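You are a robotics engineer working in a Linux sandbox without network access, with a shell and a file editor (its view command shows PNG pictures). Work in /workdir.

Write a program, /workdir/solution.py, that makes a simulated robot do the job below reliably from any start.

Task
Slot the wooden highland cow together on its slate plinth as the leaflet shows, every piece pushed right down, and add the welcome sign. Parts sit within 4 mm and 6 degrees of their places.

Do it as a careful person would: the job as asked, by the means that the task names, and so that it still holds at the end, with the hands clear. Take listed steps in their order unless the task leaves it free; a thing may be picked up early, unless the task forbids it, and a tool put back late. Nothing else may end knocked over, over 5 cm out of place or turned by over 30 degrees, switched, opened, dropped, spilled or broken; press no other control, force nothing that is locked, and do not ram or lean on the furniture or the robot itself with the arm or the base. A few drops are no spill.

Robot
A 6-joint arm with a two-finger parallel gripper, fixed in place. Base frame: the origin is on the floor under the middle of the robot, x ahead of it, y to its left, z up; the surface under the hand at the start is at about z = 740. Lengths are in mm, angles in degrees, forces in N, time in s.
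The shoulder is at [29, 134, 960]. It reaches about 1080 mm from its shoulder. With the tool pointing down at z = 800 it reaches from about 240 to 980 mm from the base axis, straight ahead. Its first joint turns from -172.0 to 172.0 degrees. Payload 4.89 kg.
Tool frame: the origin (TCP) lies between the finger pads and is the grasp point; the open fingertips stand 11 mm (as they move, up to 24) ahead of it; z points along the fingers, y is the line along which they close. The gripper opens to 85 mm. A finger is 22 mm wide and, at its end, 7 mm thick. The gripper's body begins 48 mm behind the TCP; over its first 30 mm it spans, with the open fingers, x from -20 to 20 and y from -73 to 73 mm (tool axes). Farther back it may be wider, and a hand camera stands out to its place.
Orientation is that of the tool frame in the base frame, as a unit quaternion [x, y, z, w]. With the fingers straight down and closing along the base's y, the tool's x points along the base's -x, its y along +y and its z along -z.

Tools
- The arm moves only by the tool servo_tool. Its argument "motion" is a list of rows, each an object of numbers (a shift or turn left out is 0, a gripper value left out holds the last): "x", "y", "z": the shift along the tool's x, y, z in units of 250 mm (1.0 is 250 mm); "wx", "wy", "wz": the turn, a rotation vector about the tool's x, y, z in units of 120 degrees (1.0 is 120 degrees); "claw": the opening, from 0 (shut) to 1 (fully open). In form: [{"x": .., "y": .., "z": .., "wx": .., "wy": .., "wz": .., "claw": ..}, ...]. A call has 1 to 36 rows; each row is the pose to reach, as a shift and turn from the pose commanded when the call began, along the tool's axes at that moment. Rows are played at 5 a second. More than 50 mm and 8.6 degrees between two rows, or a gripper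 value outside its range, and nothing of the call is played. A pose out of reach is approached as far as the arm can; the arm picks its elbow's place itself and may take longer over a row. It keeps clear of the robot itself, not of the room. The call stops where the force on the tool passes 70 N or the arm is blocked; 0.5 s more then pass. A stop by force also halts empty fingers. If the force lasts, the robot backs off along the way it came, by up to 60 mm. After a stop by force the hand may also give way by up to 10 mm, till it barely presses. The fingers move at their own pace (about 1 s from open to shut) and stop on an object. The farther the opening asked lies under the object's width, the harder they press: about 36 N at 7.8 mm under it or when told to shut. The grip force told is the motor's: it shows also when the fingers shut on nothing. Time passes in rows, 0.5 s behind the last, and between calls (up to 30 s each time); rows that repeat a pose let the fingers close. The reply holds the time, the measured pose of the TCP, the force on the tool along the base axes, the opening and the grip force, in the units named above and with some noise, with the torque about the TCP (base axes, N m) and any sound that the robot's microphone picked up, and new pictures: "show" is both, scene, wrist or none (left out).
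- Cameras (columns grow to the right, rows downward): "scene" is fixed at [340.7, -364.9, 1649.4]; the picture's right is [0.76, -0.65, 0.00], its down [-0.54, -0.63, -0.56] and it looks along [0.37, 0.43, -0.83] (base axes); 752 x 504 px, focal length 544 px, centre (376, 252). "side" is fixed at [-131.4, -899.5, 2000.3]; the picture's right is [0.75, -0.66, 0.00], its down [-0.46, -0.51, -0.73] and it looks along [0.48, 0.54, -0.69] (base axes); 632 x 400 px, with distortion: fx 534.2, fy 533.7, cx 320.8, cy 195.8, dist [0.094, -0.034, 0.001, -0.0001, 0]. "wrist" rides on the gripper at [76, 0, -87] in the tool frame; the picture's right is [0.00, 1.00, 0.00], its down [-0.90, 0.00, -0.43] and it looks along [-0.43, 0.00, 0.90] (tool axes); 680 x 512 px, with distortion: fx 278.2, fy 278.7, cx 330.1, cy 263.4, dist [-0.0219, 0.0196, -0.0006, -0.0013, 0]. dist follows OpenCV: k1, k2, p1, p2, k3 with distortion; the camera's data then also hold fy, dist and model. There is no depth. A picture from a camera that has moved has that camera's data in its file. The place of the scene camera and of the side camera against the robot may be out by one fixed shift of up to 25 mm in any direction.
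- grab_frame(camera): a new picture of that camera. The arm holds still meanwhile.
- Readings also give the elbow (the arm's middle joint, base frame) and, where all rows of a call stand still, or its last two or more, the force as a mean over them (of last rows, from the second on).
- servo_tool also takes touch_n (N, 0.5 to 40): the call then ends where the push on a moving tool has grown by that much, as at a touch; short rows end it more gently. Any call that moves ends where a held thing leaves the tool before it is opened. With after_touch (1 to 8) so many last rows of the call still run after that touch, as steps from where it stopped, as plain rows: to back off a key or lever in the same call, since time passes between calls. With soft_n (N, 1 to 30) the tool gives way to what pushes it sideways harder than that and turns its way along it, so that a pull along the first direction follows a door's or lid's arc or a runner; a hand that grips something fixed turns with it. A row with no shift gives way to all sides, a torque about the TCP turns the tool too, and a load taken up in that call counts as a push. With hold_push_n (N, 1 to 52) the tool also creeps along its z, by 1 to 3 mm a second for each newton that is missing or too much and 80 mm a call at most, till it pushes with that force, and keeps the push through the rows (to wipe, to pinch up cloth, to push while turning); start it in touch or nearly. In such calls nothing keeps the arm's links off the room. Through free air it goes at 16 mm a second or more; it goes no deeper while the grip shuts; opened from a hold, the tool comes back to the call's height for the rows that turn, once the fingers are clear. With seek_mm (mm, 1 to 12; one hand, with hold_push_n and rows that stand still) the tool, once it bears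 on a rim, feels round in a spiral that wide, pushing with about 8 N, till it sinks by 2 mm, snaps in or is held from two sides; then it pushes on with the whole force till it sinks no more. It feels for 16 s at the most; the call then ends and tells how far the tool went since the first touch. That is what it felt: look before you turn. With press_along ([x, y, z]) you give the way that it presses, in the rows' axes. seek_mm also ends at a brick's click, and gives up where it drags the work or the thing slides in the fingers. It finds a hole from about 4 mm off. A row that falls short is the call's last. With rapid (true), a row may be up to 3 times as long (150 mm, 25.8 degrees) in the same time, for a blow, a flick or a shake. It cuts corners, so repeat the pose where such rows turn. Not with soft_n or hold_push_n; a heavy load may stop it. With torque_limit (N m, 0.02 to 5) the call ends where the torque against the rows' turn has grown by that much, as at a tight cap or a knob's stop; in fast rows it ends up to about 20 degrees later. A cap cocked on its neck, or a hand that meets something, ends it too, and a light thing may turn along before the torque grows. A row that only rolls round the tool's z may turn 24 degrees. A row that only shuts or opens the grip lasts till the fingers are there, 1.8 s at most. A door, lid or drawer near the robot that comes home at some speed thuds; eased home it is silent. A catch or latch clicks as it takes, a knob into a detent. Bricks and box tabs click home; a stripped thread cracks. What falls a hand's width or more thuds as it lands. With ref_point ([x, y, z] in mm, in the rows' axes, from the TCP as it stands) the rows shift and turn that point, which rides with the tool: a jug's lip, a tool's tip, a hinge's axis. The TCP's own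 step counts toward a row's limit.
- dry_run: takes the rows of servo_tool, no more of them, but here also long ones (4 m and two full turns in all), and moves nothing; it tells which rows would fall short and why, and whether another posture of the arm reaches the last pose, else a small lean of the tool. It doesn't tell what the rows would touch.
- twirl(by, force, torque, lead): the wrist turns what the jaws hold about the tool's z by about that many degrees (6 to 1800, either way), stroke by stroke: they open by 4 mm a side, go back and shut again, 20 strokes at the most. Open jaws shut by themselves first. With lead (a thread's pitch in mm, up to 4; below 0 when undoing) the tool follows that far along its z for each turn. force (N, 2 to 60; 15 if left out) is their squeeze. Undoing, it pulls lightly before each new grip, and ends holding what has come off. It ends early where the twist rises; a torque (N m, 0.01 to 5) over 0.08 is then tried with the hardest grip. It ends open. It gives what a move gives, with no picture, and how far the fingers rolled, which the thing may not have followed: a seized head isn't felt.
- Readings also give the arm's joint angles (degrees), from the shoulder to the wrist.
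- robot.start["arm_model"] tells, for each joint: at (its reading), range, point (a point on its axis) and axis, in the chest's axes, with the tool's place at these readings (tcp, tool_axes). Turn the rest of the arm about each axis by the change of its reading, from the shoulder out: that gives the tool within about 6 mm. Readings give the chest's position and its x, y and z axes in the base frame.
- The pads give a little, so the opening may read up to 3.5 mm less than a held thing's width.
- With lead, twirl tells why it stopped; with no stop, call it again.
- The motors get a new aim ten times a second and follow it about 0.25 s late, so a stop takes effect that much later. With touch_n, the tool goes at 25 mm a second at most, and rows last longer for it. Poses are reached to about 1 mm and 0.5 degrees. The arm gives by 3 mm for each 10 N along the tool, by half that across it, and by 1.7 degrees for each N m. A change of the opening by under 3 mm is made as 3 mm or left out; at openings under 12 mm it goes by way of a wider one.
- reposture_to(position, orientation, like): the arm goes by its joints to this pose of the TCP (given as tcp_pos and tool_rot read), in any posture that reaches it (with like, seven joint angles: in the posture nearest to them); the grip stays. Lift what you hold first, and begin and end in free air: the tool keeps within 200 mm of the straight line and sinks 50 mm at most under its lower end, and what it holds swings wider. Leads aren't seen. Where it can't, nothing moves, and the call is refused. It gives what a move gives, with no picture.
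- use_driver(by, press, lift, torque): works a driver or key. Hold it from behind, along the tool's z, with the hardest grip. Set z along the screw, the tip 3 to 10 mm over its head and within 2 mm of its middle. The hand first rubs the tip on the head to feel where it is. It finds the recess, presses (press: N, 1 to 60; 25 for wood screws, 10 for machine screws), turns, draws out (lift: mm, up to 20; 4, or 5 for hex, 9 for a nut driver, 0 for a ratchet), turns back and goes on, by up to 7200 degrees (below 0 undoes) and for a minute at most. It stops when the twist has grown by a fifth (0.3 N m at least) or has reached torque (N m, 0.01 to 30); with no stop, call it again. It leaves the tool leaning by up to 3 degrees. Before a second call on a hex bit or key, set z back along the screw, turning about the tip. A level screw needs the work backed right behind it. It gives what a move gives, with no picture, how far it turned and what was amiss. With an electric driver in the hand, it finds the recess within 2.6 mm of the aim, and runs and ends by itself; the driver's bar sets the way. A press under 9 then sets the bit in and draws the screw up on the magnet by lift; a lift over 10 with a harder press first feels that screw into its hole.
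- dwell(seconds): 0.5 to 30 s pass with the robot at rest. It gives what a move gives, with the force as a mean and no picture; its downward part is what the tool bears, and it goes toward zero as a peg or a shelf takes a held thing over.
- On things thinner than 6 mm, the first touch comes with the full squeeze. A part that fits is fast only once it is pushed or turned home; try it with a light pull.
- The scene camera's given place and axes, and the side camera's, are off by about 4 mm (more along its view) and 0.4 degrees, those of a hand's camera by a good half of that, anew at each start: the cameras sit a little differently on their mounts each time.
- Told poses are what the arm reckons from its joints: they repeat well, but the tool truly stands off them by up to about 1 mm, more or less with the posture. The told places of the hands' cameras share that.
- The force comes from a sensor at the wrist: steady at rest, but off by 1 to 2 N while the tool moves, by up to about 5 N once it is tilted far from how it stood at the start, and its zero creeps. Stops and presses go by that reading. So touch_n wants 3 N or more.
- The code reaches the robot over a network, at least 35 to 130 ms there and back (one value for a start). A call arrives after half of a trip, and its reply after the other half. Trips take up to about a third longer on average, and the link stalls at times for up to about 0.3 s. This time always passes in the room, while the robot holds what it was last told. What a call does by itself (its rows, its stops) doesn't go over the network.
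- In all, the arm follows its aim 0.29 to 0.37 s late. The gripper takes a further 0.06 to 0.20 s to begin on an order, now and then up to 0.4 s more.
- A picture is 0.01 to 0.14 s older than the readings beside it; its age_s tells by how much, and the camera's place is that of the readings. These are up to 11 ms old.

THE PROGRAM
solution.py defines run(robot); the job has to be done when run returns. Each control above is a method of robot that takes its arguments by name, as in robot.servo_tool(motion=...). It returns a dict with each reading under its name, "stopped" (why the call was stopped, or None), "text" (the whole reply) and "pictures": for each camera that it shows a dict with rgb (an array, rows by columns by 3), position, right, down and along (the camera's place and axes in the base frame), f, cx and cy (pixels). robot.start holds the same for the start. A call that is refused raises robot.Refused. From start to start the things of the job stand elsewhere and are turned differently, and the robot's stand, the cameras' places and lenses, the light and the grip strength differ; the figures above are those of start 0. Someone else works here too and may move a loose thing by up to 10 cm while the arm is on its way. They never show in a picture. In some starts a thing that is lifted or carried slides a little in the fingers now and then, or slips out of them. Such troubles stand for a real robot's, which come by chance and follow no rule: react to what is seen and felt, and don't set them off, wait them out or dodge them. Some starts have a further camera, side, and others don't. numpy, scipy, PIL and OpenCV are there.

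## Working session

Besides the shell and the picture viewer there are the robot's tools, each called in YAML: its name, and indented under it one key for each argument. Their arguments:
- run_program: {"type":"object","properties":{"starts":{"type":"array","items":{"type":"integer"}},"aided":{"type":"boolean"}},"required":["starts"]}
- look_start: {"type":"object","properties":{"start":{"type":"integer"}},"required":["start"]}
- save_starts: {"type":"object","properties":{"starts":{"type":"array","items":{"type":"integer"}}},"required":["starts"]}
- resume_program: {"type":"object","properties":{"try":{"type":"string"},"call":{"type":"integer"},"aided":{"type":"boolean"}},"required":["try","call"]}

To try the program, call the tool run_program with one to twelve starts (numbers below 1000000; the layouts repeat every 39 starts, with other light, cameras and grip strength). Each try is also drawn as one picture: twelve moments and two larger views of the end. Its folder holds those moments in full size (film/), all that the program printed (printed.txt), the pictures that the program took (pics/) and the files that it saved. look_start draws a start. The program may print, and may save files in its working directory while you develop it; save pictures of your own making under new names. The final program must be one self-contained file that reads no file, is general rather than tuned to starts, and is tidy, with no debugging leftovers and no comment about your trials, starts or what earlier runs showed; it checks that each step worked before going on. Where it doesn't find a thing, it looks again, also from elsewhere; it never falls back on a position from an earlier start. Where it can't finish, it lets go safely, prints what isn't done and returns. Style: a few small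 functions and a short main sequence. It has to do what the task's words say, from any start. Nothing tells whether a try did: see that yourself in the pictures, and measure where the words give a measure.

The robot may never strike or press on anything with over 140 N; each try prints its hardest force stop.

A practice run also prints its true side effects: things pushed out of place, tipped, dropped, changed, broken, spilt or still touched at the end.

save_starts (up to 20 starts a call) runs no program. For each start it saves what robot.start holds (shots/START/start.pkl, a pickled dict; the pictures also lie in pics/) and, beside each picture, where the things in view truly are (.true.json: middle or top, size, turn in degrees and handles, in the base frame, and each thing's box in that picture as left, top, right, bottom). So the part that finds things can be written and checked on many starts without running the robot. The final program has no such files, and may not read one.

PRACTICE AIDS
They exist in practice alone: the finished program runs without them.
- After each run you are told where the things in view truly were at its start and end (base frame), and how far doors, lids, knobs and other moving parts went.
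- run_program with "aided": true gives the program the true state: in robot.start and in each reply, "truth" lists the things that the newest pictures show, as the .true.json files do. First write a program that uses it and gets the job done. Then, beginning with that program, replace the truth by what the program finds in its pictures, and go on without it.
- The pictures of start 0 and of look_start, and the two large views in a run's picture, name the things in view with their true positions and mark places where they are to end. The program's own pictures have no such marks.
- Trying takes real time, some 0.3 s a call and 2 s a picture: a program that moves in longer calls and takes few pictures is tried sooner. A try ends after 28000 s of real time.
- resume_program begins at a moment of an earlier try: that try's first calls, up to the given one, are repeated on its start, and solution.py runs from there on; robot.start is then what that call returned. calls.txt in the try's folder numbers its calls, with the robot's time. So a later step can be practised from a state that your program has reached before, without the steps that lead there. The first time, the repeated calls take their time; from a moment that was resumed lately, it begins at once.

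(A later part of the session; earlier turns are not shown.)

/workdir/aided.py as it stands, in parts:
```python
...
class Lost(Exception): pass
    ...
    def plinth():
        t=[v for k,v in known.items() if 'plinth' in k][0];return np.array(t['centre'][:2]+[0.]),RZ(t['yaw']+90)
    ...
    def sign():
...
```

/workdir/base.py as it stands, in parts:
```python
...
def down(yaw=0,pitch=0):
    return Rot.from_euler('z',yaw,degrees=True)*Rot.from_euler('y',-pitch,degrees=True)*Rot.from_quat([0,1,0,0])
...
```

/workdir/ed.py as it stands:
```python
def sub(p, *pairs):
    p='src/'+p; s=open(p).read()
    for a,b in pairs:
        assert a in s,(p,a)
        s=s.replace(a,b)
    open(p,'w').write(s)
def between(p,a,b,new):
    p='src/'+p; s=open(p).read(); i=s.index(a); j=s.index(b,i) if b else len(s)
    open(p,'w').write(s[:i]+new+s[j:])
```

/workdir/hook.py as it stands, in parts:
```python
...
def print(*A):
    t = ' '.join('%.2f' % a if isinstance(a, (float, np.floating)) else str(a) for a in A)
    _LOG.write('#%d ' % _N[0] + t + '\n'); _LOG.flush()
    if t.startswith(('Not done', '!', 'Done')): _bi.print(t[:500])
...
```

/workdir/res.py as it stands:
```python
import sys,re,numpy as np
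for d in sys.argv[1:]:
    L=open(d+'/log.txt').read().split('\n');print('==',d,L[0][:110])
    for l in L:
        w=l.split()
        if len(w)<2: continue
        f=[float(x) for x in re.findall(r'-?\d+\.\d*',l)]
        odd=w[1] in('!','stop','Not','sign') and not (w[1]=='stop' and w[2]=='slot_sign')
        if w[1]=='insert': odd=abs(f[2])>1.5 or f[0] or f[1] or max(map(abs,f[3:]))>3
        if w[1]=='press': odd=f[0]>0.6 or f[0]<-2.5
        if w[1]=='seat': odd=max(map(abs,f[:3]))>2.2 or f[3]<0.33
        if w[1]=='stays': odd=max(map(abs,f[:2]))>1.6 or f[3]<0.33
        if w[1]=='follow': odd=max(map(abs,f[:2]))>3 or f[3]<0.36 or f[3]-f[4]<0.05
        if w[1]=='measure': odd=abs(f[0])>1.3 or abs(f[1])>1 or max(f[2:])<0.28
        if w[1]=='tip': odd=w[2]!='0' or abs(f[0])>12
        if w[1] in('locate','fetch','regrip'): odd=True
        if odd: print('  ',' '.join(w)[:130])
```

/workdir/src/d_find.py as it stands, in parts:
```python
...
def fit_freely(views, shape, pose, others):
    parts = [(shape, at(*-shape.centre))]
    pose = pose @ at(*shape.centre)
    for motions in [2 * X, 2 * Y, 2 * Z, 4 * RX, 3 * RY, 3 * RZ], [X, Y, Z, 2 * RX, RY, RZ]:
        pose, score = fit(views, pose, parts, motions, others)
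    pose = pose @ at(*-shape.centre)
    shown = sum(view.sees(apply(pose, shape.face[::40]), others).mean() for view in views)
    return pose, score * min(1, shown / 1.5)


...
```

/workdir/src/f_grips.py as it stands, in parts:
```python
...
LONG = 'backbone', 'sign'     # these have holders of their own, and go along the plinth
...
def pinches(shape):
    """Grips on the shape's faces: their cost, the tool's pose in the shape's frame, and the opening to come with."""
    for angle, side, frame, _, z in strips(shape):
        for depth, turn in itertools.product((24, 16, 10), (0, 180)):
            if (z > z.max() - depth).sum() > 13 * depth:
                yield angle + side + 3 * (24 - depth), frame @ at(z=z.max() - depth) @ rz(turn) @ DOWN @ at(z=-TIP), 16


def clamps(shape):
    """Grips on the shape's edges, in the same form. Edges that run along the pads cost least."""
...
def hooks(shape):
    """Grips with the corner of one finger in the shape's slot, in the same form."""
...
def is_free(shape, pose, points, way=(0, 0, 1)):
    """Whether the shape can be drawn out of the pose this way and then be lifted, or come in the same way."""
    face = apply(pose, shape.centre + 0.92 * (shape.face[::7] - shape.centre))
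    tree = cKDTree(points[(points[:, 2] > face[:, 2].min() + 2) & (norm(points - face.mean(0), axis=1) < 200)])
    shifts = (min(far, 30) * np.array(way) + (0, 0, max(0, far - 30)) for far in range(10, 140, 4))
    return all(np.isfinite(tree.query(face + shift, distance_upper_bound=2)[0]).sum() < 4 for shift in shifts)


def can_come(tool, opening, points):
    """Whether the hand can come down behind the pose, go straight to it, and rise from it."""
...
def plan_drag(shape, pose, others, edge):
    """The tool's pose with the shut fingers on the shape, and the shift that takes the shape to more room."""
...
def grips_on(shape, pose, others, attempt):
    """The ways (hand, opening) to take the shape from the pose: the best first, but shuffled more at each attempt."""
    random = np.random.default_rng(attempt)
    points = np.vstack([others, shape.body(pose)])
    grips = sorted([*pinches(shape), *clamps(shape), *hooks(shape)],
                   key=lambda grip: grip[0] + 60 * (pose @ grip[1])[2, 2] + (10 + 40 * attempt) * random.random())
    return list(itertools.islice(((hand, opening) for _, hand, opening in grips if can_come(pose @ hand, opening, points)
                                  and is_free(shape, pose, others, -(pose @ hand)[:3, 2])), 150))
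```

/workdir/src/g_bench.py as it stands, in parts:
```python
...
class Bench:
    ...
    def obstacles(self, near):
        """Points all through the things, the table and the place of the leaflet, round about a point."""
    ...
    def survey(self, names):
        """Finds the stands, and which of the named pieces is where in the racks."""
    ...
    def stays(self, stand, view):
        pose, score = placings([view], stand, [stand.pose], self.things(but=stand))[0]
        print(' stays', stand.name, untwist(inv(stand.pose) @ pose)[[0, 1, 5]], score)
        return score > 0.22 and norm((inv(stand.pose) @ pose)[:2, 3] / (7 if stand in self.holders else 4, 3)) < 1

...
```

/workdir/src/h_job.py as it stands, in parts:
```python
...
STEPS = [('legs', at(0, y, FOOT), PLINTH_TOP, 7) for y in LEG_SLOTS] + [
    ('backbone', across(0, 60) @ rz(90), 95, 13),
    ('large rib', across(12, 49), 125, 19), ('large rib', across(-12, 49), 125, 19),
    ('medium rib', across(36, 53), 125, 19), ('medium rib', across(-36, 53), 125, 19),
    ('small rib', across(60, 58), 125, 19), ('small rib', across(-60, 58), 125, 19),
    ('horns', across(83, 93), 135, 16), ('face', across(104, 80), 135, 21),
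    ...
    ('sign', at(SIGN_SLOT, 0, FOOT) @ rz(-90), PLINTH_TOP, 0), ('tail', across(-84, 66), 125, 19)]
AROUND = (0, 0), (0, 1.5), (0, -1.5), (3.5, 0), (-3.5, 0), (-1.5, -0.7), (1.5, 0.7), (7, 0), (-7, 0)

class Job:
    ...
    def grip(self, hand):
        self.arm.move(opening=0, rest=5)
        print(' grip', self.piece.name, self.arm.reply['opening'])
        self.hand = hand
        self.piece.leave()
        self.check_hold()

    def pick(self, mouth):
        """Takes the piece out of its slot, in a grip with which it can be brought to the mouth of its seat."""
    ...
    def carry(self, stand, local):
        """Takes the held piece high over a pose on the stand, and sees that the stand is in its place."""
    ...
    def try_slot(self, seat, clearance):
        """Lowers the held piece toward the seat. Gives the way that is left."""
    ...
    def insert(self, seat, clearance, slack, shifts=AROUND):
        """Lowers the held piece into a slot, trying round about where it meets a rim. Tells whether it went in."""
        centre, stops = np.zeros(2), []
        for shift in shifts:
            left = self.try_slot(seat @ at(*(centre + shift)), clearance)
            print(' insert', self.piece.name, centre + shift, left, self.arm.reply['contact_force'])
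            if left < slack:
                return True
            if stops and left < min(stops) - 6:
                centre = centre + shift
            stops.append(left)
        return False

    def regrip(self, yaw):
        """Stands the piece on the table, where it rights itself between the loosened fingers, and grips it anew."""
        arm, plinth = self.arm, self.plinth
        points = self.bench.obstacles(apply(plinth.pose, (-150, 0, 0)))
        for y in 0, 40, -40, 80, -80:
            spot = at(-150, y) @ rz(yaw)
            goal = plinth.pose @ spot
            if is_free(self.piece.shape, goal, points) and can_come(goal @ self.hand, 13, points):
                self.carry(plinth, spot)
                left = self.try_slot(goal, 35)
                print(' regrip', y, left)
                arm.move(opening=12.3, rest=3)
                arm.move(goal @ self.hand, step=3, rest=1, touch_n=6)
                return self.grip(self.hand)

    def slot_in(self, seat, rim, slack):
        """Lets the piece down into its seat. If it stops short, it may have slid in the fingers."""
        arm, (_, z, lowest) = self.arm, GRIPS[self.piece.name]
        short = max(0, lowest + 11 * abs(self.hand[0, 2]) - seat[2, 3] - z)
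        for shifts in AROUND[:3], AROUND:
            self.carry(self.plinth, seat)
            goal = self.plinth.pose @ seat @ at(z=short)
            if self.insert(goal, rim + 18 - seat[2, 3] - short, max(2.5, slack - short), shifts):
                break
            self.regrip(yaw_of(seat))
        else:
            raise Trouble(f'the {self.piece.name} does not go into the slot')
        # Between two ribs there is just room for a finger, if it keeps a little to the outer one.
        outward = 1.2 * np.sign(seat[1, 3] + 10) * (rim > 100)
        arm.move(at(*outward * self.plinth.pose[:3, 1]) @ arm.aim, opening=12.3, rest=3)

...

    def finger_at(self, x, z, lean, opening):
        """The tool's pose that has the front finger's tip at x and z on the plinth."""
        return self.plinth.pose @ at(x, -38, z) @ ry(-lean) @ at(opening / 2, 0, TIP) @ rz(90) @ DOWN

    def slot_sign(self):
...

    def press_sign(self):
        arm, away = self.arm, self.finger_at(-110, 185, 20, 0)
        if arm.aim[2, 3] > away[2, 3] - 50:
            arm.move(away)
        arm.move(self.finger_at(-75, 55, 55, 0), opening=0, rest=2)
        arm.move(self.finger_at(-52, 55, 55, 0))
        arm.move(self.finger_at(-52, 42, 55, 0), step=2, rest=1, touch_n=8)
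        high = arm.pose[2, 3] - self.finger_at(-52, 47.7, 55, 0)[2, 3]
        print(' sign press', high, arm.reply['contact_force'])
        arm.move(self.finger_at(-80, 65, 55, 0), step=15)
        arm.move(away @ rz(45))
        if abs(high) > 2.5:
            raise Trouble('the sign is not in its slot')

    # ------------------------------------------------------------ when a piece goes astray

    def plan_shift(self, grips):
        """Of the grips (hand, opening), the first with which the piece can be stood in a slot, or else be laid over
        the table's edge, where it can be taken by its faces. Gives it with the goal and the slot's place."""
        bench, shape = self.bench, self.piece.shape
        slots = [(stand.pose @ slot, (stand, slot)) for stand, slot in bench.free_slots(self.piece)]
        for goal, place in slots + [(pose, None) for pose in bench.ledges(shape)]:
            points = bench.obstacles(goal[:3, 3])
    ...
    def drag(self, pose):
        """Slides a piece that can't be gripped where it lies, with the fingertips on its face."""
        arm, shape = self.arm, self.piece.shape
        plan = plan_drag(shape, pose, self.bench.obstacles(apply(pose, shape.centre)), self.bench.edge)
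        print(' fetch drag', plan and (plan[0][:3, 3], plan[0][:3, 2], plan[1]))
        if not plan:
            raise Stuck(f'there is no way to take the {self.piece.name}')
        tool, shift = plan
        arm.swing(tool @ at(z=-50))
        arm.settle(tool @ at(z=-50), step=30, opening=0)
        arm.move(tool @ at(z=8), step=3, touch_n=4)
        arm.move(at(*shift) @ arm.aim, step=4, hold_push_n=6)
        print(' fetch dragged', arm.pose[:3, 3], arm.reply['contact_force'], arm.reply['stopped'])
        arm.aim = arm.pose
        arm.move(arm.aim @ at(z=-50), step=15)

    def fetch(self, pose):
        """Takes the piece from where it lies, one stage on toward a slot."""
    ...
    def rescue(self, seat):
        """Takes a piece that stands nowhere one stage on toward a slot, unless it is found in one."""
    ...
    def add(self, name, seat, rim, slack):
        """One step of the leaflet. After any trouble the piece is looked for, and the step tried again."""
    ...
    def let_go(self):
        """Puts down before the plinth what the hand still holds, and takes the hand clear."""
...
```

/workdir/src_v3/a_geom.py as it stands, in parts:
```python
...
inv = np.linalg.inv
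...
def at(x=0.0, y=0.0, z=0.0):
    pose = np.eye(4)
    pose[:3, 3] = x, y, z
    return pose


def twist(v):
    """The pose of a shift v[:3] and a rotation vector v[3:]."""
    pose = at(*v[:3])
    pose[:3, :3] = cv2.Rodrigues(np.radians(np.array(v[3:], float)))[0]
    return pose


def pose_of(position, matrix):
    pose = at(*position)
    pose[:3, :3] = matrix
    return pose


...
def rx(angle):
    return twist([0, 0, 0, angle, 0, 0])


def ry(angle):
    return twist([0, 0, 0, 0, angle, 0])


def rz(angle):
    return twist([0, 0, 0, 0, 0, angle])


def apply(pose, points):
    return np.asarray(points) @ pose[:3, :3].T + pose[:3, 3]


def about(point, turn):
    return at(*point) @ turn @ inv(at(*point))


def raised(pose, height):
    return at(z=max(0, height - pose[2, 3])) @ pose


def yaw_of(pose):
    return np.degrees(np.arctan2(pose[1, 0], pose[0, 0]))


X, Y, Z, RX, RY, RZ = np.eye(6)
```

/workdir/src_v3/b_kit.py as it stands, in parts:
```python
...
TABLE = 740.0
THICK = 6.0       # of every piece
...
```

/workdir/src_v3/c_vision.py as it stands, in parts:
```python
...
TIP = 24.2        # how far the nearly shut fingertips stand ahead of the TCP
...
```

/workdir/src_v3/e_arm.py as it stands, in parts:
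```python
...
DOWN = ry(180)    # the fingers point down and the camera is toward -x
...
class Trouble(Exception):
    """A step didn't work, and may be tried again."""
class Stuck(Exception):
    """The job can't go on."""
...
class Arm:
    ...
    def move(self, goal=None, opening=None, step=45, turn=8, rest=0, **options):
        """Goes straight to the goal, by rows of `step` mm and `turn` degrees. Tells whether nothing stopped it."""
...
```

View /workdir/v/a.png

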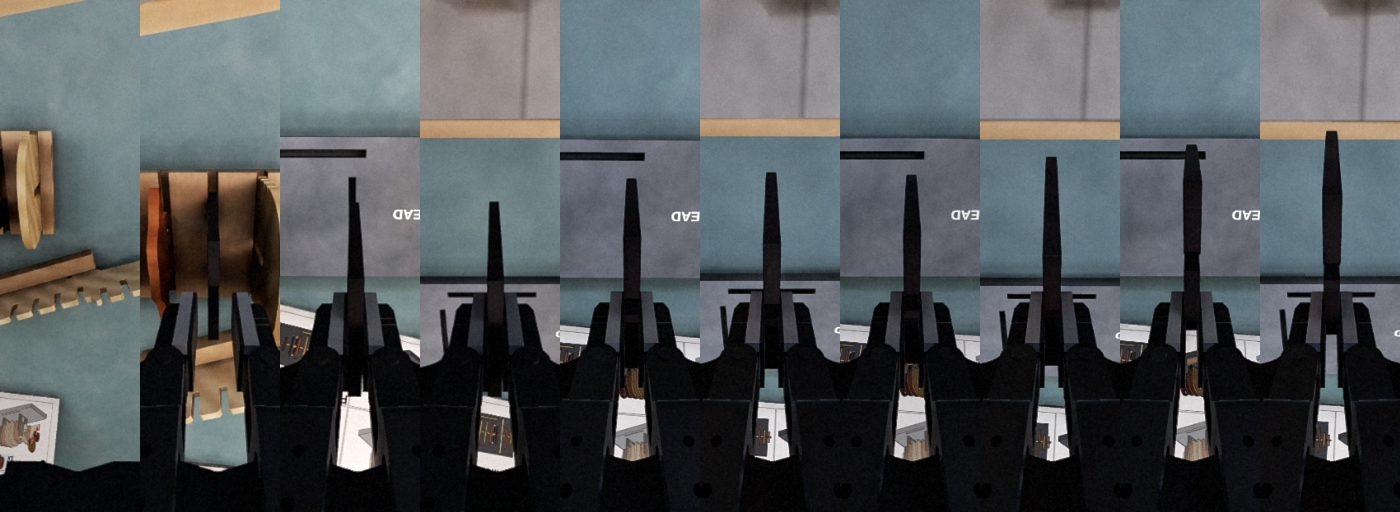

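```bash
cd /workdir && python - <<'E'
from ed import *
sub('h_job.py',
('AROUND = (0, 0), (0, 1.5), (0, -1.5), (3.5, 0), (-3.5, 0), (-1.5, -0.7), (1.5, 0.7), (7, 0), (-7, 0)',
'''# Where a slot is felt for: the shift along it, the shift across it, and the turn.
AROUND = [(0, 0, 0), (0, 1.5, 0), (0, -1.5, 0), (0, 0, 1.2), (0, 0, -1.2), (3.5, 0, 0), (-3.5, 0, 0),
          (-1.5, -0.7, 0), (1.5, 0.7, 0), (7, 0, 0), (-7, 0, 0)]'''),
('''        centre, stops = np.zeros(2), []
        for shift in shifts:
            left = self.try_slot(seat @ at(*(centre + shift)), clearance)
''','''        centre, stops = np.zeros(3), []
        for shift in shifts:
            x, y, turn = centre + shift
            left = self.try_slot(seat @ at(x, y) @ rz(turn), clearance)
'''),
('''                return self.grip(self.hand)
''','''                self.grip(self.hand)
                arm.move(at(z=25) @ arm.aim, step=6)
                return
'''),
('''            self.regrip(yaw_of(seat))
        else:
            raise Trouble(f'the {self.piece.name} does not go into the slot')
''','''            if shifts is AROUND:
                raise Trouble(f'the {self.piece.name} does not go into the slot')
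            self.regrip(yaw_of(seat))
'''),
('''    def finger_at(self, x, z, lean, opening):
        """The tool's pose that has the front finger's tip at x and z on the plinth."""
        return self.plinth.pose @ at(x, -38, z) @ ry(-lean) @ at(opening / 2, 0, TIP) @ rz(90) @ DOWN
''','''    def finger_at(self, x, z, lean=55, opening=0, y=-38):
        """The tool's pose that has the front finger's tip at this place on the plinth."""
        return self.plinth.pose @ at(x, y, z) @ ry(-lean) @ at(opening / 2, 0, TIP) @ rz(90) @ DOWN
'''),
('''        if not plan:
            return self.drag(pose)
''','''        if not plan or self.misses % 3 == 2:
            self.misses += 1
            if self.drag(pose):
                return
        if not plan:
            raise Stuck(f'there is no way to take the {self.piece.name}')
'''),
('''        if not plan:
            raise Stuck(f'there is no way to take the {self.piece.name}')
        tool, shift = plan
''','''        if not plan:
            return False
        tool, shift = plan
'''),
('''        arm.move(arm.aim @ at(z=-50), step=15)
''','''        arm.move(arm.aim @ at(z=-50), step=15)
        return True
'''),
('''"""Slides a piece that can't be gripped where it lies, with the fingertips on its face."""''',
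'''"""Slides a piece that can't be gripped where it lies, with the fingertips on its face, if there is a way."""'''))
between('h_job.py','    def press_sign(self):','    # ------------------------------------------------------------ when','''    def press_end(self, y):
        """Pushes one end of the sign down. Gives how much too high it stays."""
        arm = self.arm
        arm.move(self.finger_at(-80, 65, y=y), opening=0, rest=2)
        arm.move(self.finger_at(-52, 65, y=y))
        arm.move(self.finger_at(-52, 42, y=y), step=2, rest=1, touch_n=8)
        high = arm.pose[2, 3] - self.finger_at(-52, 47.7, y=y)[2, 3]
        print(' sign press', y, high, arm.reply['contact_force'])
        arm.move(self.finger_at(-80, 65, y=y), step=15)
        return abs(high)

    def press_sign(self):
        """Pushes both ends of the sign down. If the one at the cow's head rides on the rim, it is pushed off that."""
        arm, away = self.arm, self.finger_at(-110, 185, 20)
        if arm.aim[2, 3] > away[2, 3] - 50:
            arm.move(away)
        seated = self.press_end(-38) < 2.5
        if seated and self.press_end(38) > 2.5:
            for x, z, y in (-80, 65, 78), (-53, 35, 78):
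                arm.move(self.finger_at(x, z, y=y), step=15)
            arm.move(self.finger_at(-53, 35, y=59.5), step=2, rest=1, touch_n=6)
            for x, z, y in (-53, 35, 68), (-80, 65, 68):
                arm.move(self.finger_at(x, z, y=y), step=15)
            seated = max(self.press_end(38), self.press_end(-38)) < 2.5
        arm.move(away @ rz(45))
        if not seated:
            raise Trouble('the sign is not in its slot')

''')
sub('d_find.py',('''    pose = pose @ at(*-shape.centre)
    shown =''','''    if abs(pose[2, 1]) > 0.99 and pose[2, 3] < TABLE + THICK / 2 + 4.5:       # it lies flat on the table
        tilt = np.degrees(np.cross(pose[:3, 1], Z[:3])) * np.sign(pose[2, 1])
        pose = pose_of((*pose[:2, 3], TABLE + THICK / 2), (twist([0, 0, 0, *tilt]) @ pose)[:3, :3])
    pose = pose @ at(*-shape.centre)
    shown ='''))
E
sed -n '/def fetch/,/def rescue/p' src/h_job.py | cut -c1-130
cat > x5.py <<'E'


_grip0 = Job.grip
def _g2(self, hand):
    if getattr(self, 'fake', None):
        dx, dz, a = self.fake; self.fake = None
        rest = self.arm.aim @ inv(hand)
        self.arm.move(rest @ at(dx, 0, dz) @ about((38, 0, 25), ry(a)) @ hand, step=5, rest=1)
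        print('! SLIDE', dx, dz, a)
    _grip0(self, hand)
Job.grip = _g2
def run(robot):
    job = Job(robot); arm = job.arm
    job.bench.survey([step[0] for step in STEPS if step[0] not in LONG])
    k = int(abs(job.plinth.pose[0, 3] * 1e6)) % 4
    job.fake = [(6, 3, 3.7), (3, 2, 0), (8, 2, -2), (4, 3, 2)][k]
    job.add(*STEPS[-2])
    for step in STEPS[:3]: job.add(*step)
    job.piece = p = min((p for s in job.bench.racks for p in s.pieces if p.name == 'large rib'), key=lambda p: p.stand.pose[1, 3])
    job.pick(raised(job.plinth.pose @ STEPS[3][1], 900))
    job.carry(job.plinth, at(-140, 0, 0))
    arm.move(job.plinth.pose @ at(-140, 0, 12) @ rx(12) @ job.hand); arm.move(opening=40, rest=3); arm.move(at(z=60) @ arm.aim); arm.move(opening=0, rest=4)
    job.misses = 0
    for _ in range(8):
        try:
            if p.stand: break
            job.rescue(STEPS[3][1])
        except Trouble as t: print('!', t)
    job.let_go()
E
./build.sh x5.py
```

```text
    def fetch(self, pose):
        """Takes the piece from where it lies, one stage on toward a slot."""
        arm, shape = self.arm, self.piece.shape
        grips = grips_on(shape, pose, self.bench.obstacles(apply(pose, shape.centre)), self.misses)
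        plan = grips and self.plan_shift(grips)
        print(' fetch', len(grips), *((' axis', (pose @ plan[0])[:3, 2], 'at', apply(plan[0], (0, 0, tip_at(plan[1]))), plan[1], '
        if not plan or self.misses % 3 == 2:
            self.misses += 1
            if self.drag(pose):
                return
        if not plan:
            raise Stuck(f'there is no way to take the {self.piece.name}')
        hand, opening, goal, place = plan
        hover = pose @ hand @ at(z=-30)
        self.misses += 1
        arm.swing(hover)
        arm.settle(hover, step=30, opening=opening)
        arm.move(pose @ hand, step=4, rest=1, touch_n=6)
        if norm((arm.aim - pose @ hand)[:3, 3]) > (7 if opening < 20 else 3):
            arm.move(hover, step=10)
            raise Trouble(f'the fingers did not get round the {self.piece.name}')
        self.grip(inv(pose) @ arm.aim)
        if not 4 < opening - arm.reply['opening'] < 17:
            arm.move(opening=opening, rest=3)
            arm.move(hover, step=8)
            raise Trouble(f'the {self.piece.name} is not held as planned')
        arm.move(at(z=30) @ arm.aim if is_level(hover) else hover, step=8)
        self.check_hold()
        self.misses -= 1
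        self.set_down(opening, goal, place)

    def rescue(self, seat):
```

run_program:
  starts: [121,126,123,124]
  aided: true

```text
start 121: the program ran to its end; ended at 678 s after 277 calls; force stops 0; side effects: none; picture: runs/040_start121/film.png
truly, at the start (base frame, mm): large rib middle [827.0, 434.0, 794.0], turned -36.0 degrees; pair of legs middle [807.0, 406.0, 790.0], turned -36.0 degrees; cow face middle [787.0, 379.0, 780.0], turned -36.0 degrees; small rib middle [767.0, 351.0, 783.0], turned -36.0 degrees; cow muzzle middle [747.0, 323.0, 767.0], turned -36.0 degrees; medium rib middle [727.0, 296.0, 789.0], turned -36.0 degrees; cow tail middle [729.0, -148.0, 778.0], turned -6.0 degrees; medium rib middle [725.0, -182.0, 789.0], turned -6.0 degrees; pair of horns middle [721.0, -216.0, 783.0], turned -6.0 degrees; pair of legs middle [718.0, -249.0, 790.0], turned -6.0 degrees; small rib middle [714.0, -283.0, 783.0], turned -6.0 degrees; cow fringe middle [710.0, -317.0, 769.0], turned -6.0 degrees; large rib middle [706.0, -351.0, 794.0], turned -6.0 degrees; cow backbone middle [959.0, 272.0, 783.0], turned -86.0 degrees; welcome sign middle [901.0, -267.0, 765.0], turned -99.0 degrees; slotted holder middle [718.0, -249.0, 749.0], turned -96.0 degrees
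truly, at the end (base frame, mm): large rib middle [826.0, 433.0, 794.0], turned -36.0 degrees; pair of legs middle [840.0, 88.0, 790.0], turned 0.0 degrees; cow face middle [786.0, 378.0, 780.0], turned -36.0 degrees; small rib middle [767.0, 351.0, 783.0], turned -36.0 degrees; cow muzzle middle [747.0, 323.0, 767.0], turned -36.0 degrees; medium rib middle [727.0, 296.0, 789.0], turned -36.0 degrees; cow tail middle [729.0, -150.0, 778.0], turned -6.0 degrees; medium rib middle [725.0, -183.0, 789.0], turned -7.0 degrees; pair of horns middle [721.0, -217.0, 783.0], turned -7.0 degrees; pair of legs middle [840.0, -8.0, 790.0], turned 0.0 degrees; small rib middle [714.0, -285.0, 783.0], turned -7.0 degrees; cow fringe middle [710.0, -318.0, 769.0], turned -7.0 degrees; large rib middle [719.0, -251.0, 794.0], turned 173.0 degrees; cow backbone middle [840.0, 70.0, 837.0], turned -90.0 degrees; welcome sign middle [784.0, 50.0, 765.0], turned -90.0 degrees; slotted holder middle [717.0, -251.0, 749.0], turned -97.0 degrees
! SLIDE 6 3 3.70

start 126: the program ran to its end; ended at 1162 s after 425 calls; force stops 0; side effects: none; picture: runs/040_start126/film.png
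truly, at the start (base frame, mm): large rib middle [770.0, 448.0, 794.0], turned -8.0 degrees; pair of legs middle [765.0, 414.0, 790.0], turned -8.0 degrees; cow face middle [760.0, 381.0, 780.0], turned -8.0 degrees; small rib middle [755.0, 347.0, 783.0], turned -8.0 degrees; cow muzzle middle [750.0, 313.0, 767.0], turned -8.0 degrees; medium rib middle [745.0, 280.0, 789.0], turned -8.0 degrees; cow tail middle [816.0, -187.0, 778.0], turned -11.0 degrees; medium rib middle [810.0, -220.0, 789.0], turned -11.0 degrees; pair of horns middle [804.0, -253.0, 783.0], turned -11.0 degrees; pair of legs middle [798.0, -287.0, 790.0], turned -11.0 degrees; small rib middle [791.0, -320.0, 783.0], turned -11.0 degrees; cow fringe middle [785.0, -354.0, 769.0], turned -11.0 degrees; large rib middle [779.0, -387.0, 794.0], turned -11.0 degrees; cow backbone middle [949.0, 383.0, 783.0], turned -61.0 degrees; welcome sign middle [959.0, -216.0, 765.0], turned -129.0 degrees; slotted holder middle [798.0, -287.0, 749.0], turned -101.0 degrees
truly, at the end (base frame, mm): large rib middle [770.0, 448.0, 794.0], turned -8.0 degrees; pair of legs middle [890.0, 88.0, 790.0], turned 0.0 degrees; cow face middle [760.0, 381.0, 780.0], turned -8.0 degrees; small rib middle [755.0, 347.0, 783.0], turned -8.0 degrees; cow muzzle middle [750.0, 313.0, 767.0], turned -8.0 degrees; medium rib middle [745.0, 280.0, 789.0], turned -8.0 degrees; cow tail middle [816.0, -187.0, 778.0], turned -11.0 degrees; medium rib middle [810.0, -220.0, 789.0], turned -11.0 degrees; pair of horns middle [804.0, -254.0, 783.0], turned -11.0 degrees; pair of legs middle [890.0, -8.0, 790.0], turned 0.0 degrees; small rib middle [791.0, -321.0, 783.0], turned -11.0 degrees; cow fringe middle [785.0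, -354.0, 769.0], turned -11.0 degrees; large rib middle [797.0, -288.0, 794.0], turned -10.0 degrees; cow backbone middle [890.0, 70.0, 837.0], turned -90.0 degrees; welcome sign middle [834.0, 50.0, 765.0], turned -90.0 degrees; slotted holder middle [798.0, -287.0, 749.0], turned -101.0 degrees
! SLIDE 6 3 3.70
! Trouble: the sign is not in the hand
! Trouble: the sign is not in the hand

start 123: the program ran to its end; ended at 1223 s after 455 calls; force stops 0; side effects: none; picture: runs/040_start123/film.png
truly, at the start (base frame, mm): large rib middle [756.0, 311.0, 794.0], turned -19.0 degrees; pair of legs middle [744.0, 279.0, 790.0], turned -19.0 degrees; cow face middle [733.0, 247.0, 780.0], turned -19.0 degrees; small rib middle [722.0, 215.0, 783.0], turned -19.0 degrees; cow muzzle middle [710.0, 182.0, 767.0], turned -19.0 degrees; medium rib middle [699.0, 150.0, 789.0], turned -19.0 degrees; cow tail middle [679.0, -307.0, 778.0], turned 28.0 degrees; medium rib middle [695.0, -337.0, 789.0], turned 28.0 degrees; pair of horns middle [710.0, -367.0, 783.0], turned 28.0 degrees; pair of legs middle [726.0, -397.0, 790.0], turned 28.0 degrees; small rib middle [742.0, -427.0, 783.0], turned 28.0 degrees; cow fringe middle [758.0, -457.0, 769.0], turned 28.0 degrees; large rib middle [774.0, -487.0, 794.0], turned 28.0 degrees; cow backbone middle [1023.0, 208.0, 783.0], turned -100.0 degrees; welcome sign middle [890.0, -414.0, 765.0], turned -86.0 degrees; slotted holder middle [727.0, 231.0, 749.0], turned -109.0 degrees
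truly, at the end (base frame, mm): large rib middle [756.0, 311.0, 794.0], turned -19.0 degrees; pair of legs middle [829.0, -165.0, 790.0], turned 3.0 degrees; cow face middle [733.0, 247.0, 780.0], turned -19.0 degrees; small rib middle [722.0, 215.0, 783.0], turned -19.0 degrees; cow muzzle middle [710.0, 182.0, 767.0], turned -19.0 degrees; medium rib middle [699.0, 150.0, 789.0], turned -19.0 degrees; cow tail middle [679.0, -307.0, 778.0], turned 28.0 degrees; medium rib middle [695.0, -337.0, 789.0], turned 28.0 degrees; pair of horns middle [710.0, -367.0, 783.0], turned 28.0 degrees; pair of legs middle [823.0, -69.0, 790.0], turned 3.0 degrees; small rib middle [742.0, -427.0, 783.0], turned 28.0 degrees; cow fringe middle [758.0, -457.0, 769.0], turned 28.0 degrees; large rib middle [746.0, 278.0, 794.0], turned 160.0 degrees; cow backbone middle [824.0, -87.0, 837.0], turned -87.0 degrees; welcome sign middle [769.0, -111.0, 765.0], turned -87.0 degrees; slotted holder middle [727.0, 231.0, 749.0], turned -109.0 degrees
! SLIDE 3 2 0
! Trouble: the sign is not in its slot
! Trouble: the sign is not in the hand
! Trouble: the sign is not in the hand

start 124: the program ran to its end; ended at 1389 s after 525 calls; force stops 0; side effects: none; picture: runs/040_start124/film.png
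truly, at the start (base frame, mm): large rib middle [781.0, 267.0, 794.0], turned -25.0 degrees; pair of legs middle [767.0, 236.0, 790.0], turned -25.0 degrees; cow face middle [753.0, 205.0, 780.0], turned -25.0 degrees; small rib middle [739.0, 174.0, 783.0], turned -25.0 degrees; cow muzzle middle [725.0, 143.0, 767.0], turned -25.0 degrees; medium rib middle [710.0, 112.0, 789.0], turned -25.0 degrees; cow tail middle [755.0, -301.0, 778.0], turned -9.0 degrees; medium rib middle [750.0, -334.0, 789.0], turned -9.0 degrees; pair of horns middle [744.0, -368.0, 783.0], turned -9.0 degrees; pair of legs middle [739.0, -402.0, 790.0], turned -9.0 degrees; small rib middle [734.0, -435.0, 783.0], turned -9.0 degrees; cow fringe middle [728.0, -469.0, 769.0], turned -9.0 degrees; large rib middle [723.0, -502.0, 794.0], turned -9.0 degrees; cow backbone middle [913.0, 216.0, 783.0], turned -85.0 degrees; welcome sign middle [851.0, -346.0, 765.0], turned -89.0 degrees; slotted holder middle [739.0, -402.0, 749.0], turned -99.0 degrees
truly, at the end (base frame, mm): large rib middle [785.0, 269.0, 794.0], turned -21.0 degrees; pair of legs middle [836.0, -39.0, 790.0], turned -4.0 degrees; cow face middle [760.0, 205.0, 780.0], turned -22.0 degrees; small rib middle [748.0, 174.0, 783.0], turned -22.0 degrees; cow muzzle middle [735.0, 142.0, 767.0], turned -22.0 degrees; medium rib middle [726.0, 113.0, 789.0], turned -21.0 degrees; cow tail middle [755.0, -301.0, 778.0], turned -9.0 degrees; medium rib middle [750.0, -334.0, 789.0], turned -9.0 degrees; pair of horns middle [741.0, -367.0, 783.0], turned -10.0 degrees; pair of legs middle [829.0, -135.0, 790.0], turned -4.0 degrees; small rib middle [734.0, -435.0, 783.0], turned -9.0 degrees; cow fringe middle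 [728.0, -469.0, 769.0], turned -9.0 degrees; large rib middle [772.0, 237.0, 794.0], turned -21.0 degrees; cow backbone middle [835.0, -57.0, 837.0], turned -94.0 degrees; welcome sign middle [777.0, -73.0, 765.0], turned -94.0 degrees; slotted holder middle [754.0, 190.0, 749.0], turned -111.0 degrees
! SLIDE 6 3 3.70
! Trouble: the sign is not in its slot
! moved plinth
! Trouble: the sign does not go into the slot
! the large rib is not in the hand
! the large rib is not in the hand
```

```bash
cd /workdir && python res.py runs/040* | grep -v " stop " | cut -c1-150
```

```text
== runs/040_start121 #27 plinth [839.66  47.78] -0.25 mount [ 0.17  0.82 -4.3   0.02 -0.03 -0.02]
   #37 stays sign's holder [ 4.71 0.46 -0.15] 0.54
   #39 ! SLIDE 6 3 3.70
   #46 sign slid 2.34
   #50 sign wedge [-57.11 0.04 19.73] [-58.22 0.11 18.94] [1.2, -0.6, 5.5]
   #54 sign wedge [-58.24 0.38 18.89] [-59.29 0.08 17.38] [3.0, 0.0, 3.7]
   #62 sign press -38 1.02 [1.0, -1.2, 1.2]
   #66 sign press 38 12.72 [0.6, -1.4, 1.9]
   #75 sign press 38 -1.38 [0.0, -1.6, 2.1]
   #79 sign press -38 -1.68 [0.4, -0.7, 7.9]
   #84 seat sign [ 0.57 -0.55 2.33] 0.65
   #120 tip -6 tilt -0.00
   #171 locate large rib [692 -7 743] 0.61 None | [ 703 -353 792] 0.14 rack | [ 703 -353 792] 0.14 rack | up -1.00
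   #171 fetch 1 axis [ 0.71 -0.03 -0.71] at [-7.78 -8.78 75. ] 55.00 to None [600.89 107. 765.53] [ 0.61 -0.36 -0.71]
   #209 locate large rib [621 127 743] 0.53 None | [ 698 -350 792] 0.16 rack | [ 698 -350 792] 0.16 rack | up -1.00
   #209 fetch 81 axis [ 0.61 -0.36 -0.71] at [-7.78 -8.78 75. ] 55.00 to None [592.66 134.9 765.53] [-0. -0.71 -0.71]
   #247 locate large rib [620 126 743] 0.52 None | [ 699 -350 792] 0.15 rack | [ 699 -350 792] 0.15 rack | [838 50 835] 0.05 plinth |
   #247 fetch 88 axis [ 1. -0.01 -0. ] at [-0.08 -0. 72.58] 16 to rack [ 716.98 -251.56 842.7 ] [-0. 0. -1.]
== runs/040_start123 #27 plinth [ 840.73 -101.1 ] -0.08 mount [ 0.49 -1.28  2.16 -0.13  0.14  0.05]
   #39 tip 11 tilt -0.00
   #40 ! SLIDE 3 2 0
   #47 sign slid 3.34
   #51 sign wedge [-56.84 -0.05 19.34] [-58.21 -0.23 18.97] [1.2, -2.0, 4.7]
   #55 sign wedge [-58.06 -0.23 18.51] [-58.74 -0.09 17.82] [2.8, 0.1, 4.0]
   #63 sign press -38 3.32 [-0.4, 0.1, 3.0]
   #65 ! Trouble: the sign is not in its slot
   #87 locate sign [ 786 -100 784] 0.41 None | [777 -99 783] 0.40 None | [784 -98 764] 0.37 plinth | [ 888 -412 764] 0.15 sign's hold
   #87 fetch 150 axis [ 0.31 0.58 -0.76] at [-34.38 -0. 19.39] 16 to None [575.55 213.77 743. ] [ 0.86 -0.5 -0. ]
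   #100 ! Trouble: the sign is not in the hand
   #123 locate sign [ 780 -113 814] 0.33 None | [768 -94 780] 0.33 None | [ 885 -412 764] 0.13 sign's holder | up -0.14
   #123 fetch 150 axis [-0.14 0.03 -0.99] at [ 0.51 0. 17.03] 16 to sign's holder [ 887.35 -409.28 786.33] [ 0.02 -0.26 -0.97]
   #129 ! Trouble: the sign is not in the hand
   #151 locate sign [ 777 -111 772] 0.43 None | [879 -30 765] 0.35 None | [ 885 -416 764] 0.13 sign's holder | up 0.08
   #151 fetch 0
   #151 fetch drag (array([ 777.9 , -111.82, 799.56]), array([ 0., 0., -1.]), array([-50., 0., 0.]))
   #157 fetch dragged [ 728. -111.4 801.7] [1.3, -0.2, 0.1] None
   #180 locate sign [879 -31 758] 0.43 None | [ 778 -110 773] 0.39 None | [782 -97 764] 0.26 plinth | [ 885 -414 764] 0.13 sign's hol
   #180 fetch 138 axis [-0.02 0.29 -0.96] at [ 0.65 4.06 18.85] 50.00 to None [616.4 131.57 766.21] [-0.08 0.34 -0.94]
   #180 fetch drag (array([879.69, -31.34, 786.13]), array([ 0., 0., -1.]), array([50., 0., 0.]))
   #186 fetch dragged [929.4 -31.9 775.6] [0.7, 0.2, 0.0] None
   #209 locate sign [ 780 -112 771] 0.41 None | [ 768 -110 776] 0.32 None | [ 885 -416 764] 0.15 sign's holder | up 0.15
   #209 fetch 0
   #209 fetch drag (array([ 780.06, -112.69, 798.28]), array([ 0., 0., -1.]), array([-50., 0., 0.]))
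   #215 fetch dragged [ 728.9 -112.7 799.3] [0.8, -0.1, -0.5] None
   #238 locate sign [ 770 -112 775] 0.36 None | [762 -68 763] 0.27 None | [ 885 -416 764] 0.14 sign's holder | up -0.32
   #238 fetch 150 axis [-0.31 -0.12 -0.94] at [-1.56 -0. 24.76] 16 to sign's holder [ 887.06 -407.18 794.05] [ 0.02 -0.26 -0.97]
   #257 insert sign [0. 0. 0.] 4.95 [-0.2, 2.2, 4.8]
   #267 tip 10 tilt -0.00
   #271 stays plinth [-3.1 -6.64 3.44] 0.37
   #274 follow plinth [ 2.4 -6.16 3.41] 0.32 0.80
   #278 sign slid 0.94
   #282 sign wedge [-56.84 -0.14 19.07] [-58.57 0.23 16.39] [2.7, 0.4, 2.5]
   #290 sign press -38 0.62 [-0.5, 0.0, 2.0]
   #294 sign press 38 0.32 [-0.5, -0.1, 2.6]
   #314 seat legs [-0.23 -2.46 0.32] 0.49
   #329 seat legs [ 0.56 0.09 -3.69] 0.51
   #335 tip -18 tilt -0.00
   #386 locate large rib [ 690 -169 743] 0.61 None | [ 769 -484 792] 0.12 rack | [ 769 -484 792] 0.12 rack | [ 823 -107 835] 0.06 pli
   #386 fetch 2 axis [ 0.71 0.04 -0.71] at [-7.78 -8.78 75. ] 55.00 to None [595.52 265.29 765.53] [-0. -0.71 -0.71]
   #425 locate large rib [624 256 743] 0.52 None | [ 774 -482 792] 0.12 rack | [ 774 -482 792] 0.12 rack | [ 824 -104 835] 0.06 plint
   #425 fetch 144 axis [ 1. -0.03 0. ] at [-0.08 -0. 72.58] 16 to rack [745.59 278.11 842.7 ] [-0. 0. -1.]
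== runs/040_start124 #27 plinth [838.84 -99.27] -0.15 mount [ 2.2  -0.56  3.49 -0.09  0.07  0.02]
   #39 ! SLIDE 6 3 3.70
   #46 sign slid 5.24
   #50 sign wedge [-56.92 -0.31 18.81] [-59.02 0.07 17.72] [0.6, -0.8, 1.6]
   #58 sign press -38 2.82 [1.2, 0.0, -0.3]
   #60 ! Trouble: the sign is not in its slot
   #82 locate sign [784 -97 785] 0.43 None | [780 -97 778] 0.41 None | [781 -96 764] 0.34 plinth | [ 848 -341 764] 0.19 sign's holder
   #82 fetch 150 axis [ 0.25 -0.63 -0.73] at [-31.2 0. 16.02] 16 to None [571.36 134.53 743. ] [ 0.97 -0.26 -0. ]
   #124 locate sign [628 114 750] 0.68 None | [628 114 750] 0.64 None | [ 848 -337 764] 0.18 sign's holder | up 0.97
   #124 fetch 150 axis [ 0.26 0.01 -0.97] at [ 0. -0.59 19. ] 50.00 to None [611.99 141.33 762.86] [-0. 0. -1.]
   #162 locate sign [610 142 743] 0.70 None | [610 142 743] 0.68 None | [ 848 -343 764] 0.18 sign's holder | up -1.00
   #162 fetch 150 axis [ 1. -0. -0.] at [-0. 0. 27.58] 16 to sign's holder [ 849.42 -345.37 797.7 ] [ 0. -0. -1.]
   #184 insert sign [0. 0. 0.] 1.80 [-0.5, -1.5, 3.5]
   #190 measure sign [-1.48 0.09] 0.61
   #197 stays plinth [-2.19 1.31 -1.31] 0.08
   #200 follow plinth [-7.28 -3.36 -1.46] 0.14 0.76
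   #200 ! moved plinth
   #206 sign slid -0.46
   #210 sign wedge [-57.27 -0.29 17.69] [-57.47 -0.42 17.92] [3.6, -0.3, 0.7]
   #214 sign wedge [-57.97 0.07 18.98] [-58.61 -0.1 19.06] [4.4, -0.1, 4.3]
   #218 sign wedge [-57.98 1.02 19.11] [-57.82 1.12 19.19] [2.0, -1.0, 5.7]
   #222 sign wedge [-57.02 -0.98 19.37] [-57.67 -0.83 18.81] [2.5, 0.4, 5.3]
   #226 sign wedge [-57.54 -0.16 18.47] [-57.83 -0.06 18.97] [4.5, 0.2, 2.7]
   #228 ! Trouble: the sign does not go into the slot
   #233 stays sign's holder [ 0.04 -1.91 0.27] 0.80
   #239 insert sign [0. 0. 0.] 0.69 [-0.4, 0.2, 3.3]
   #255 sign slid -0.06
   #259 sign wedge [-56.5 -0.03 15.71] [-56.83 0.18 15.9 ] [6.8, -1.3, -1.4]
   #267 sign press -38 0.02 [1.4, -0.8, 1.0]
   #271 sign press 38 0.02 [1.5, -0.3, 0.2]
   #291 seat legs [-0.13 2.68 0.02] 0.45
   #306 seat legs [ 0.22 3.9 -0.88] 0.43
   #318 insert backbone [0. 0. 0.] 13.80 [-0.1, 0.4, 7.5]
   #322 insert backbone [0. 1.5 0. ] 31.40 [-0.9, 0.6, 8.5]
   #325 insert backbone [ 0. -1.5 0. ] 0.80 [-1.1, 0.2, 3.2]
   #370 locate large rib [ 690 -121 743] 0.55 None | [ 716 -504 792] 0.13 rack | [ 716 -504 792] 0.13 rack | [830 -71 835] 0.06 plint
   #370 fetch 2 axis [ 0.71 -0.04 -0.71] at [ 7.78 8.78 75. ] 55.00 to None [592.55 147.24 765.53] [-0. -0.71 -0.71]
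   #376 ! the large rib is not in the hand
   #398 locate large rib [ 694 -116 743] 0.53 None | [ 706 -509 792] 0.17 None | [ 713 -503 792] 0.14 rack | up -1.00
   #398 fetch 2 axis [ 0.71 -0.02 -0.71] at [-7.78 -8.78 75. ] 55.00 to None [592.55 147.4 765.53] [-0. -0.71 -0.71]
   #404 ! the large rib is not in the hand
   #426 locate large rib [ 700 -109 743] 0.54 None | [ 716 -512 783] 0.18 None | [ 716 -504 792] 0.13 rack | up 1.00
   #426 fetch 2 axis [ 0.71 -0.01 -0.71] at [ 7.78 8.78 75. ] 55.00 to None [592.55 147.24 765.53] [-0. -0.71 -0.71]
   #426 fetch drag (array([ 700.37, -109.24, 770.2 ]), array([ 0., 0., -1.]), array([-50., 0., 0.]))
   #432 fetch dragged [ 652.7 -109.8 769.9] [2.3, 0.1, 4.3] None
   #455 locate large rib [ 651 -109 743] 0.49 None | [ 715 -504 792] 0.13 rack | [ 715 -504 792] 0.13 rack | [830 -69 835] 0.06 plint
   #455 fetch 2 axis [ 0.71 0.02 -0.71] at [-7.78 -8.78 75. ] 55.00 to None [592.55 147.4 765.53] [-0. -0.71 -0.71]
   #493 locate large rib [620 141 743] 0.49 None | [ 717 -504 792] 0.13 rack | [ 717 -504 792] 0.13 rack | up 1.00
   #493 fetch 94 axis [ 1. -0.01 0. ] at [-0.08 0. 72.58] 16 to rack [771.14 237.65 842.7 ] [ 0. -0. -1.]
   #515 insert large rib [0. 0. 0.] 1.60 [-1.7, -1.3, 5.4]
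== runs/040_start126 #26 plinth [889.87  49.51] -0.11 mount [ 1.55 -0.41 -2.15 -0.3   0.27  0.11]
   #38 tip 1 tilt -0.00
   #39 ! SLIDE 6 3 3.70
   #42 ! Trouble: the sign is not in the hand
   #64 locate sign [ 884 -288 754] 0.64 None | [ 884 -287 754] 0.61 None | [ 958 -218 764] 0.17 sign's holder | [833 49 764] 0.13 pli
   #64 fetch 12 axis [-0.17 -0.47 -0.87] at [41.23 -6.04 19. ] 50.00 to None [663.1 104.33 764.7 ] [-0. -0.64 -0.77]
   #102 locate sign [664 49 743] 0.70 None | [663 49 743] 0.65 None | [ 959 -217 764] 0.16 sign's holder | [833 50 764] 0.14 plinth |
   #102 fetch 150 axis [ 0. 0. -1.] at [ 0. 0.59 19. ] 50.00 to None [663.07 49.95 762.86] [ 0. -0. -1.]
   #113 ! Trouble: the sign is not in the hand
   #134 locate sign [784 59 743] 0.74 None | [784 59 743] 0.69 None | [ 958 -217 764] 0.16 sign's holder | [833 49 764] 0.12 plinth |
   #134 fetch 150 axis [ 0. 0. -1.] at [-20. 0.59 19. ] 50.00 to None [663.06 29.95 762.86] [ 0. -0. -1.]
   #172 locate sign [664 49 743] 0.71 None | [664 49 743] 0.66 None | [ 959 -216 764] 0.16 sign's holder | [833 50 764] 0.13 plinth |
   #172 fetch 150 axis [ 0. 0. -1.] at [ 0. 0.59 19. ] 50.00 to None [663.07 49.95 762.86] [ 0. -0. -1.]
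   #210 locate sign [663 49 743] 0.71 None | [663 49 743] 0.68 None | [ 959 -216 764] 0.15 sign's holder | [833 46 764] 0.12 plinth |
   #210 fetch 150 axis [0.97 0.26 0. ] at [ 3.11 0. 30.55] 16 to sign's holder [ 953.62 -224.14 799.85] [ 0.16 0.2 -0.97]
   #238 measure sign [ 2.37 -0.3 ] 0.65
   #242 tip 1 tilt -0.00
   #249 sign slid -0.46
   #253 sign wedge [-57.28 -0.11 19.17] [-58.51 -0.96 16.88] [3.5, -1.0, 1.8]
   #261 sign press -38 -0.58 [1.2, 1.8, 0.6]
   #265 sign press 38 -0.38 [1.2, 1.4, -0.4]
   #306 tip -15 tilt -0.00
   #357 locate large rib [749 -5 743] 0.59 None | [ 773 -382 792] 0.13 rack | [ 773 -382 792] 0.13 rack | [892 52 835] 0.07 plinth | 
   #357 fetch 1 axis [ 0.71 -0. -0.71] at [-7.78 -8.78 75. ] 55.00 to None [651.93 28.14 765.53] [ 0.61 -0.35 -0.71]
   #395 locate large rib [672 48 743] 0.52 None | [ 785 -384 792] 0.12 rack | [ 785 -384 792] 0.12 rack | [892 52 835] 0.07 plinth | 
   #395 fetch 125 axis [ 0.97 0.23 -0. ] at [-19.47 -0. 65.71] 16 to rack [ 761.54 -280.68 828.76] [ 0.7 -0.13 -0.71]
```

```bash
cd /workdir && python - <<'E'
from ed import *
between('h_job.py','        seated = self.press_end(-38)','    # ------------------------------------------------------------ when','''        tail, head = self.press_end(-38), self.press_end(38)
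        if tail < 7 < head:
            for x, z, y in (-80, 65, 78), (-53, 35, 78):
                arm.move(self.finger_at(x, z, y=y), step=15)
            arm.move(self.finger_at(-53, 35, y=59.5), step=2, rest=1, touch_n=6)
            for x, z, y in (-53, 35, 68), (-80, 65, 68):
                arm.move(self.finger_at(x, z, y=y), step=15)
            head, tail = self.press_end(38), self.press_end(-38)
        arm.move(away @ rz(45))
        if max(tail, head) > 2.5:
            raise Trouble('the sign is not in its slot')

''')
sub('h_job.py',('''        plan = plan_drag(shape, pose, self.bench.obstacles(apply(pose, shape.centre)), self.bench.edge)
''','''        others = self.bench.obstacles(apply(pose, shape.centre))
        plan = abs(pose[2, 1]) > 0.5 and plan_drag(shape, pose, others, self.bench.edge)
'''))
between('f_grips.py','    grips = sorted([*pinches',None,'''
    def usable(grips):
        grips = sorted(((cost + 60 * (pose @ hand)[2, 2] + (10 + 40 * attempt) * random.random(), hand, opening)
                        for cost, hand, opening in grips), key=lambda grip: grip[0])
        return itertools.islice((grip for grip in grips if can_come(pose @ grip[1], grip[2], points)
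                                 and is_free(shape, pose, others, -(pose @ grip[1])[:3, 2])), 120)

    grips = [*usable(pinches(shape)), *usable([*clamps(shape), *hooks(shape)])]
    return [grip[1:] for grip in sorted(grips, key=lambda grip: grip[0])]
''')
E
python - <<'E'
s=open('/workdir/x5.py').read()
i=s.index('    for step in STEPS[:3]')
open('/workdir/x5.py','w').write(s[:i].replace("    k = int(abs(job.plinth.pose[0, 3] * 1e6)) % 4\n    job.fake = [(6, 3, 3.7), (3, 2, 0), (8, 2, -2), (4, 3, 2)][k]","    job.fake = {(84,-10):(3,2,0),(79,0):(6,3,3.7),(79,-10):(8,2,-2)}.get(tuple(np.rint(job.plinth.pose[:2,3]/10).astype(int)),(2,3,-3))")+"    job.let_go()\n")
E
./build.sh x5.py
```

```text
(no output)
```

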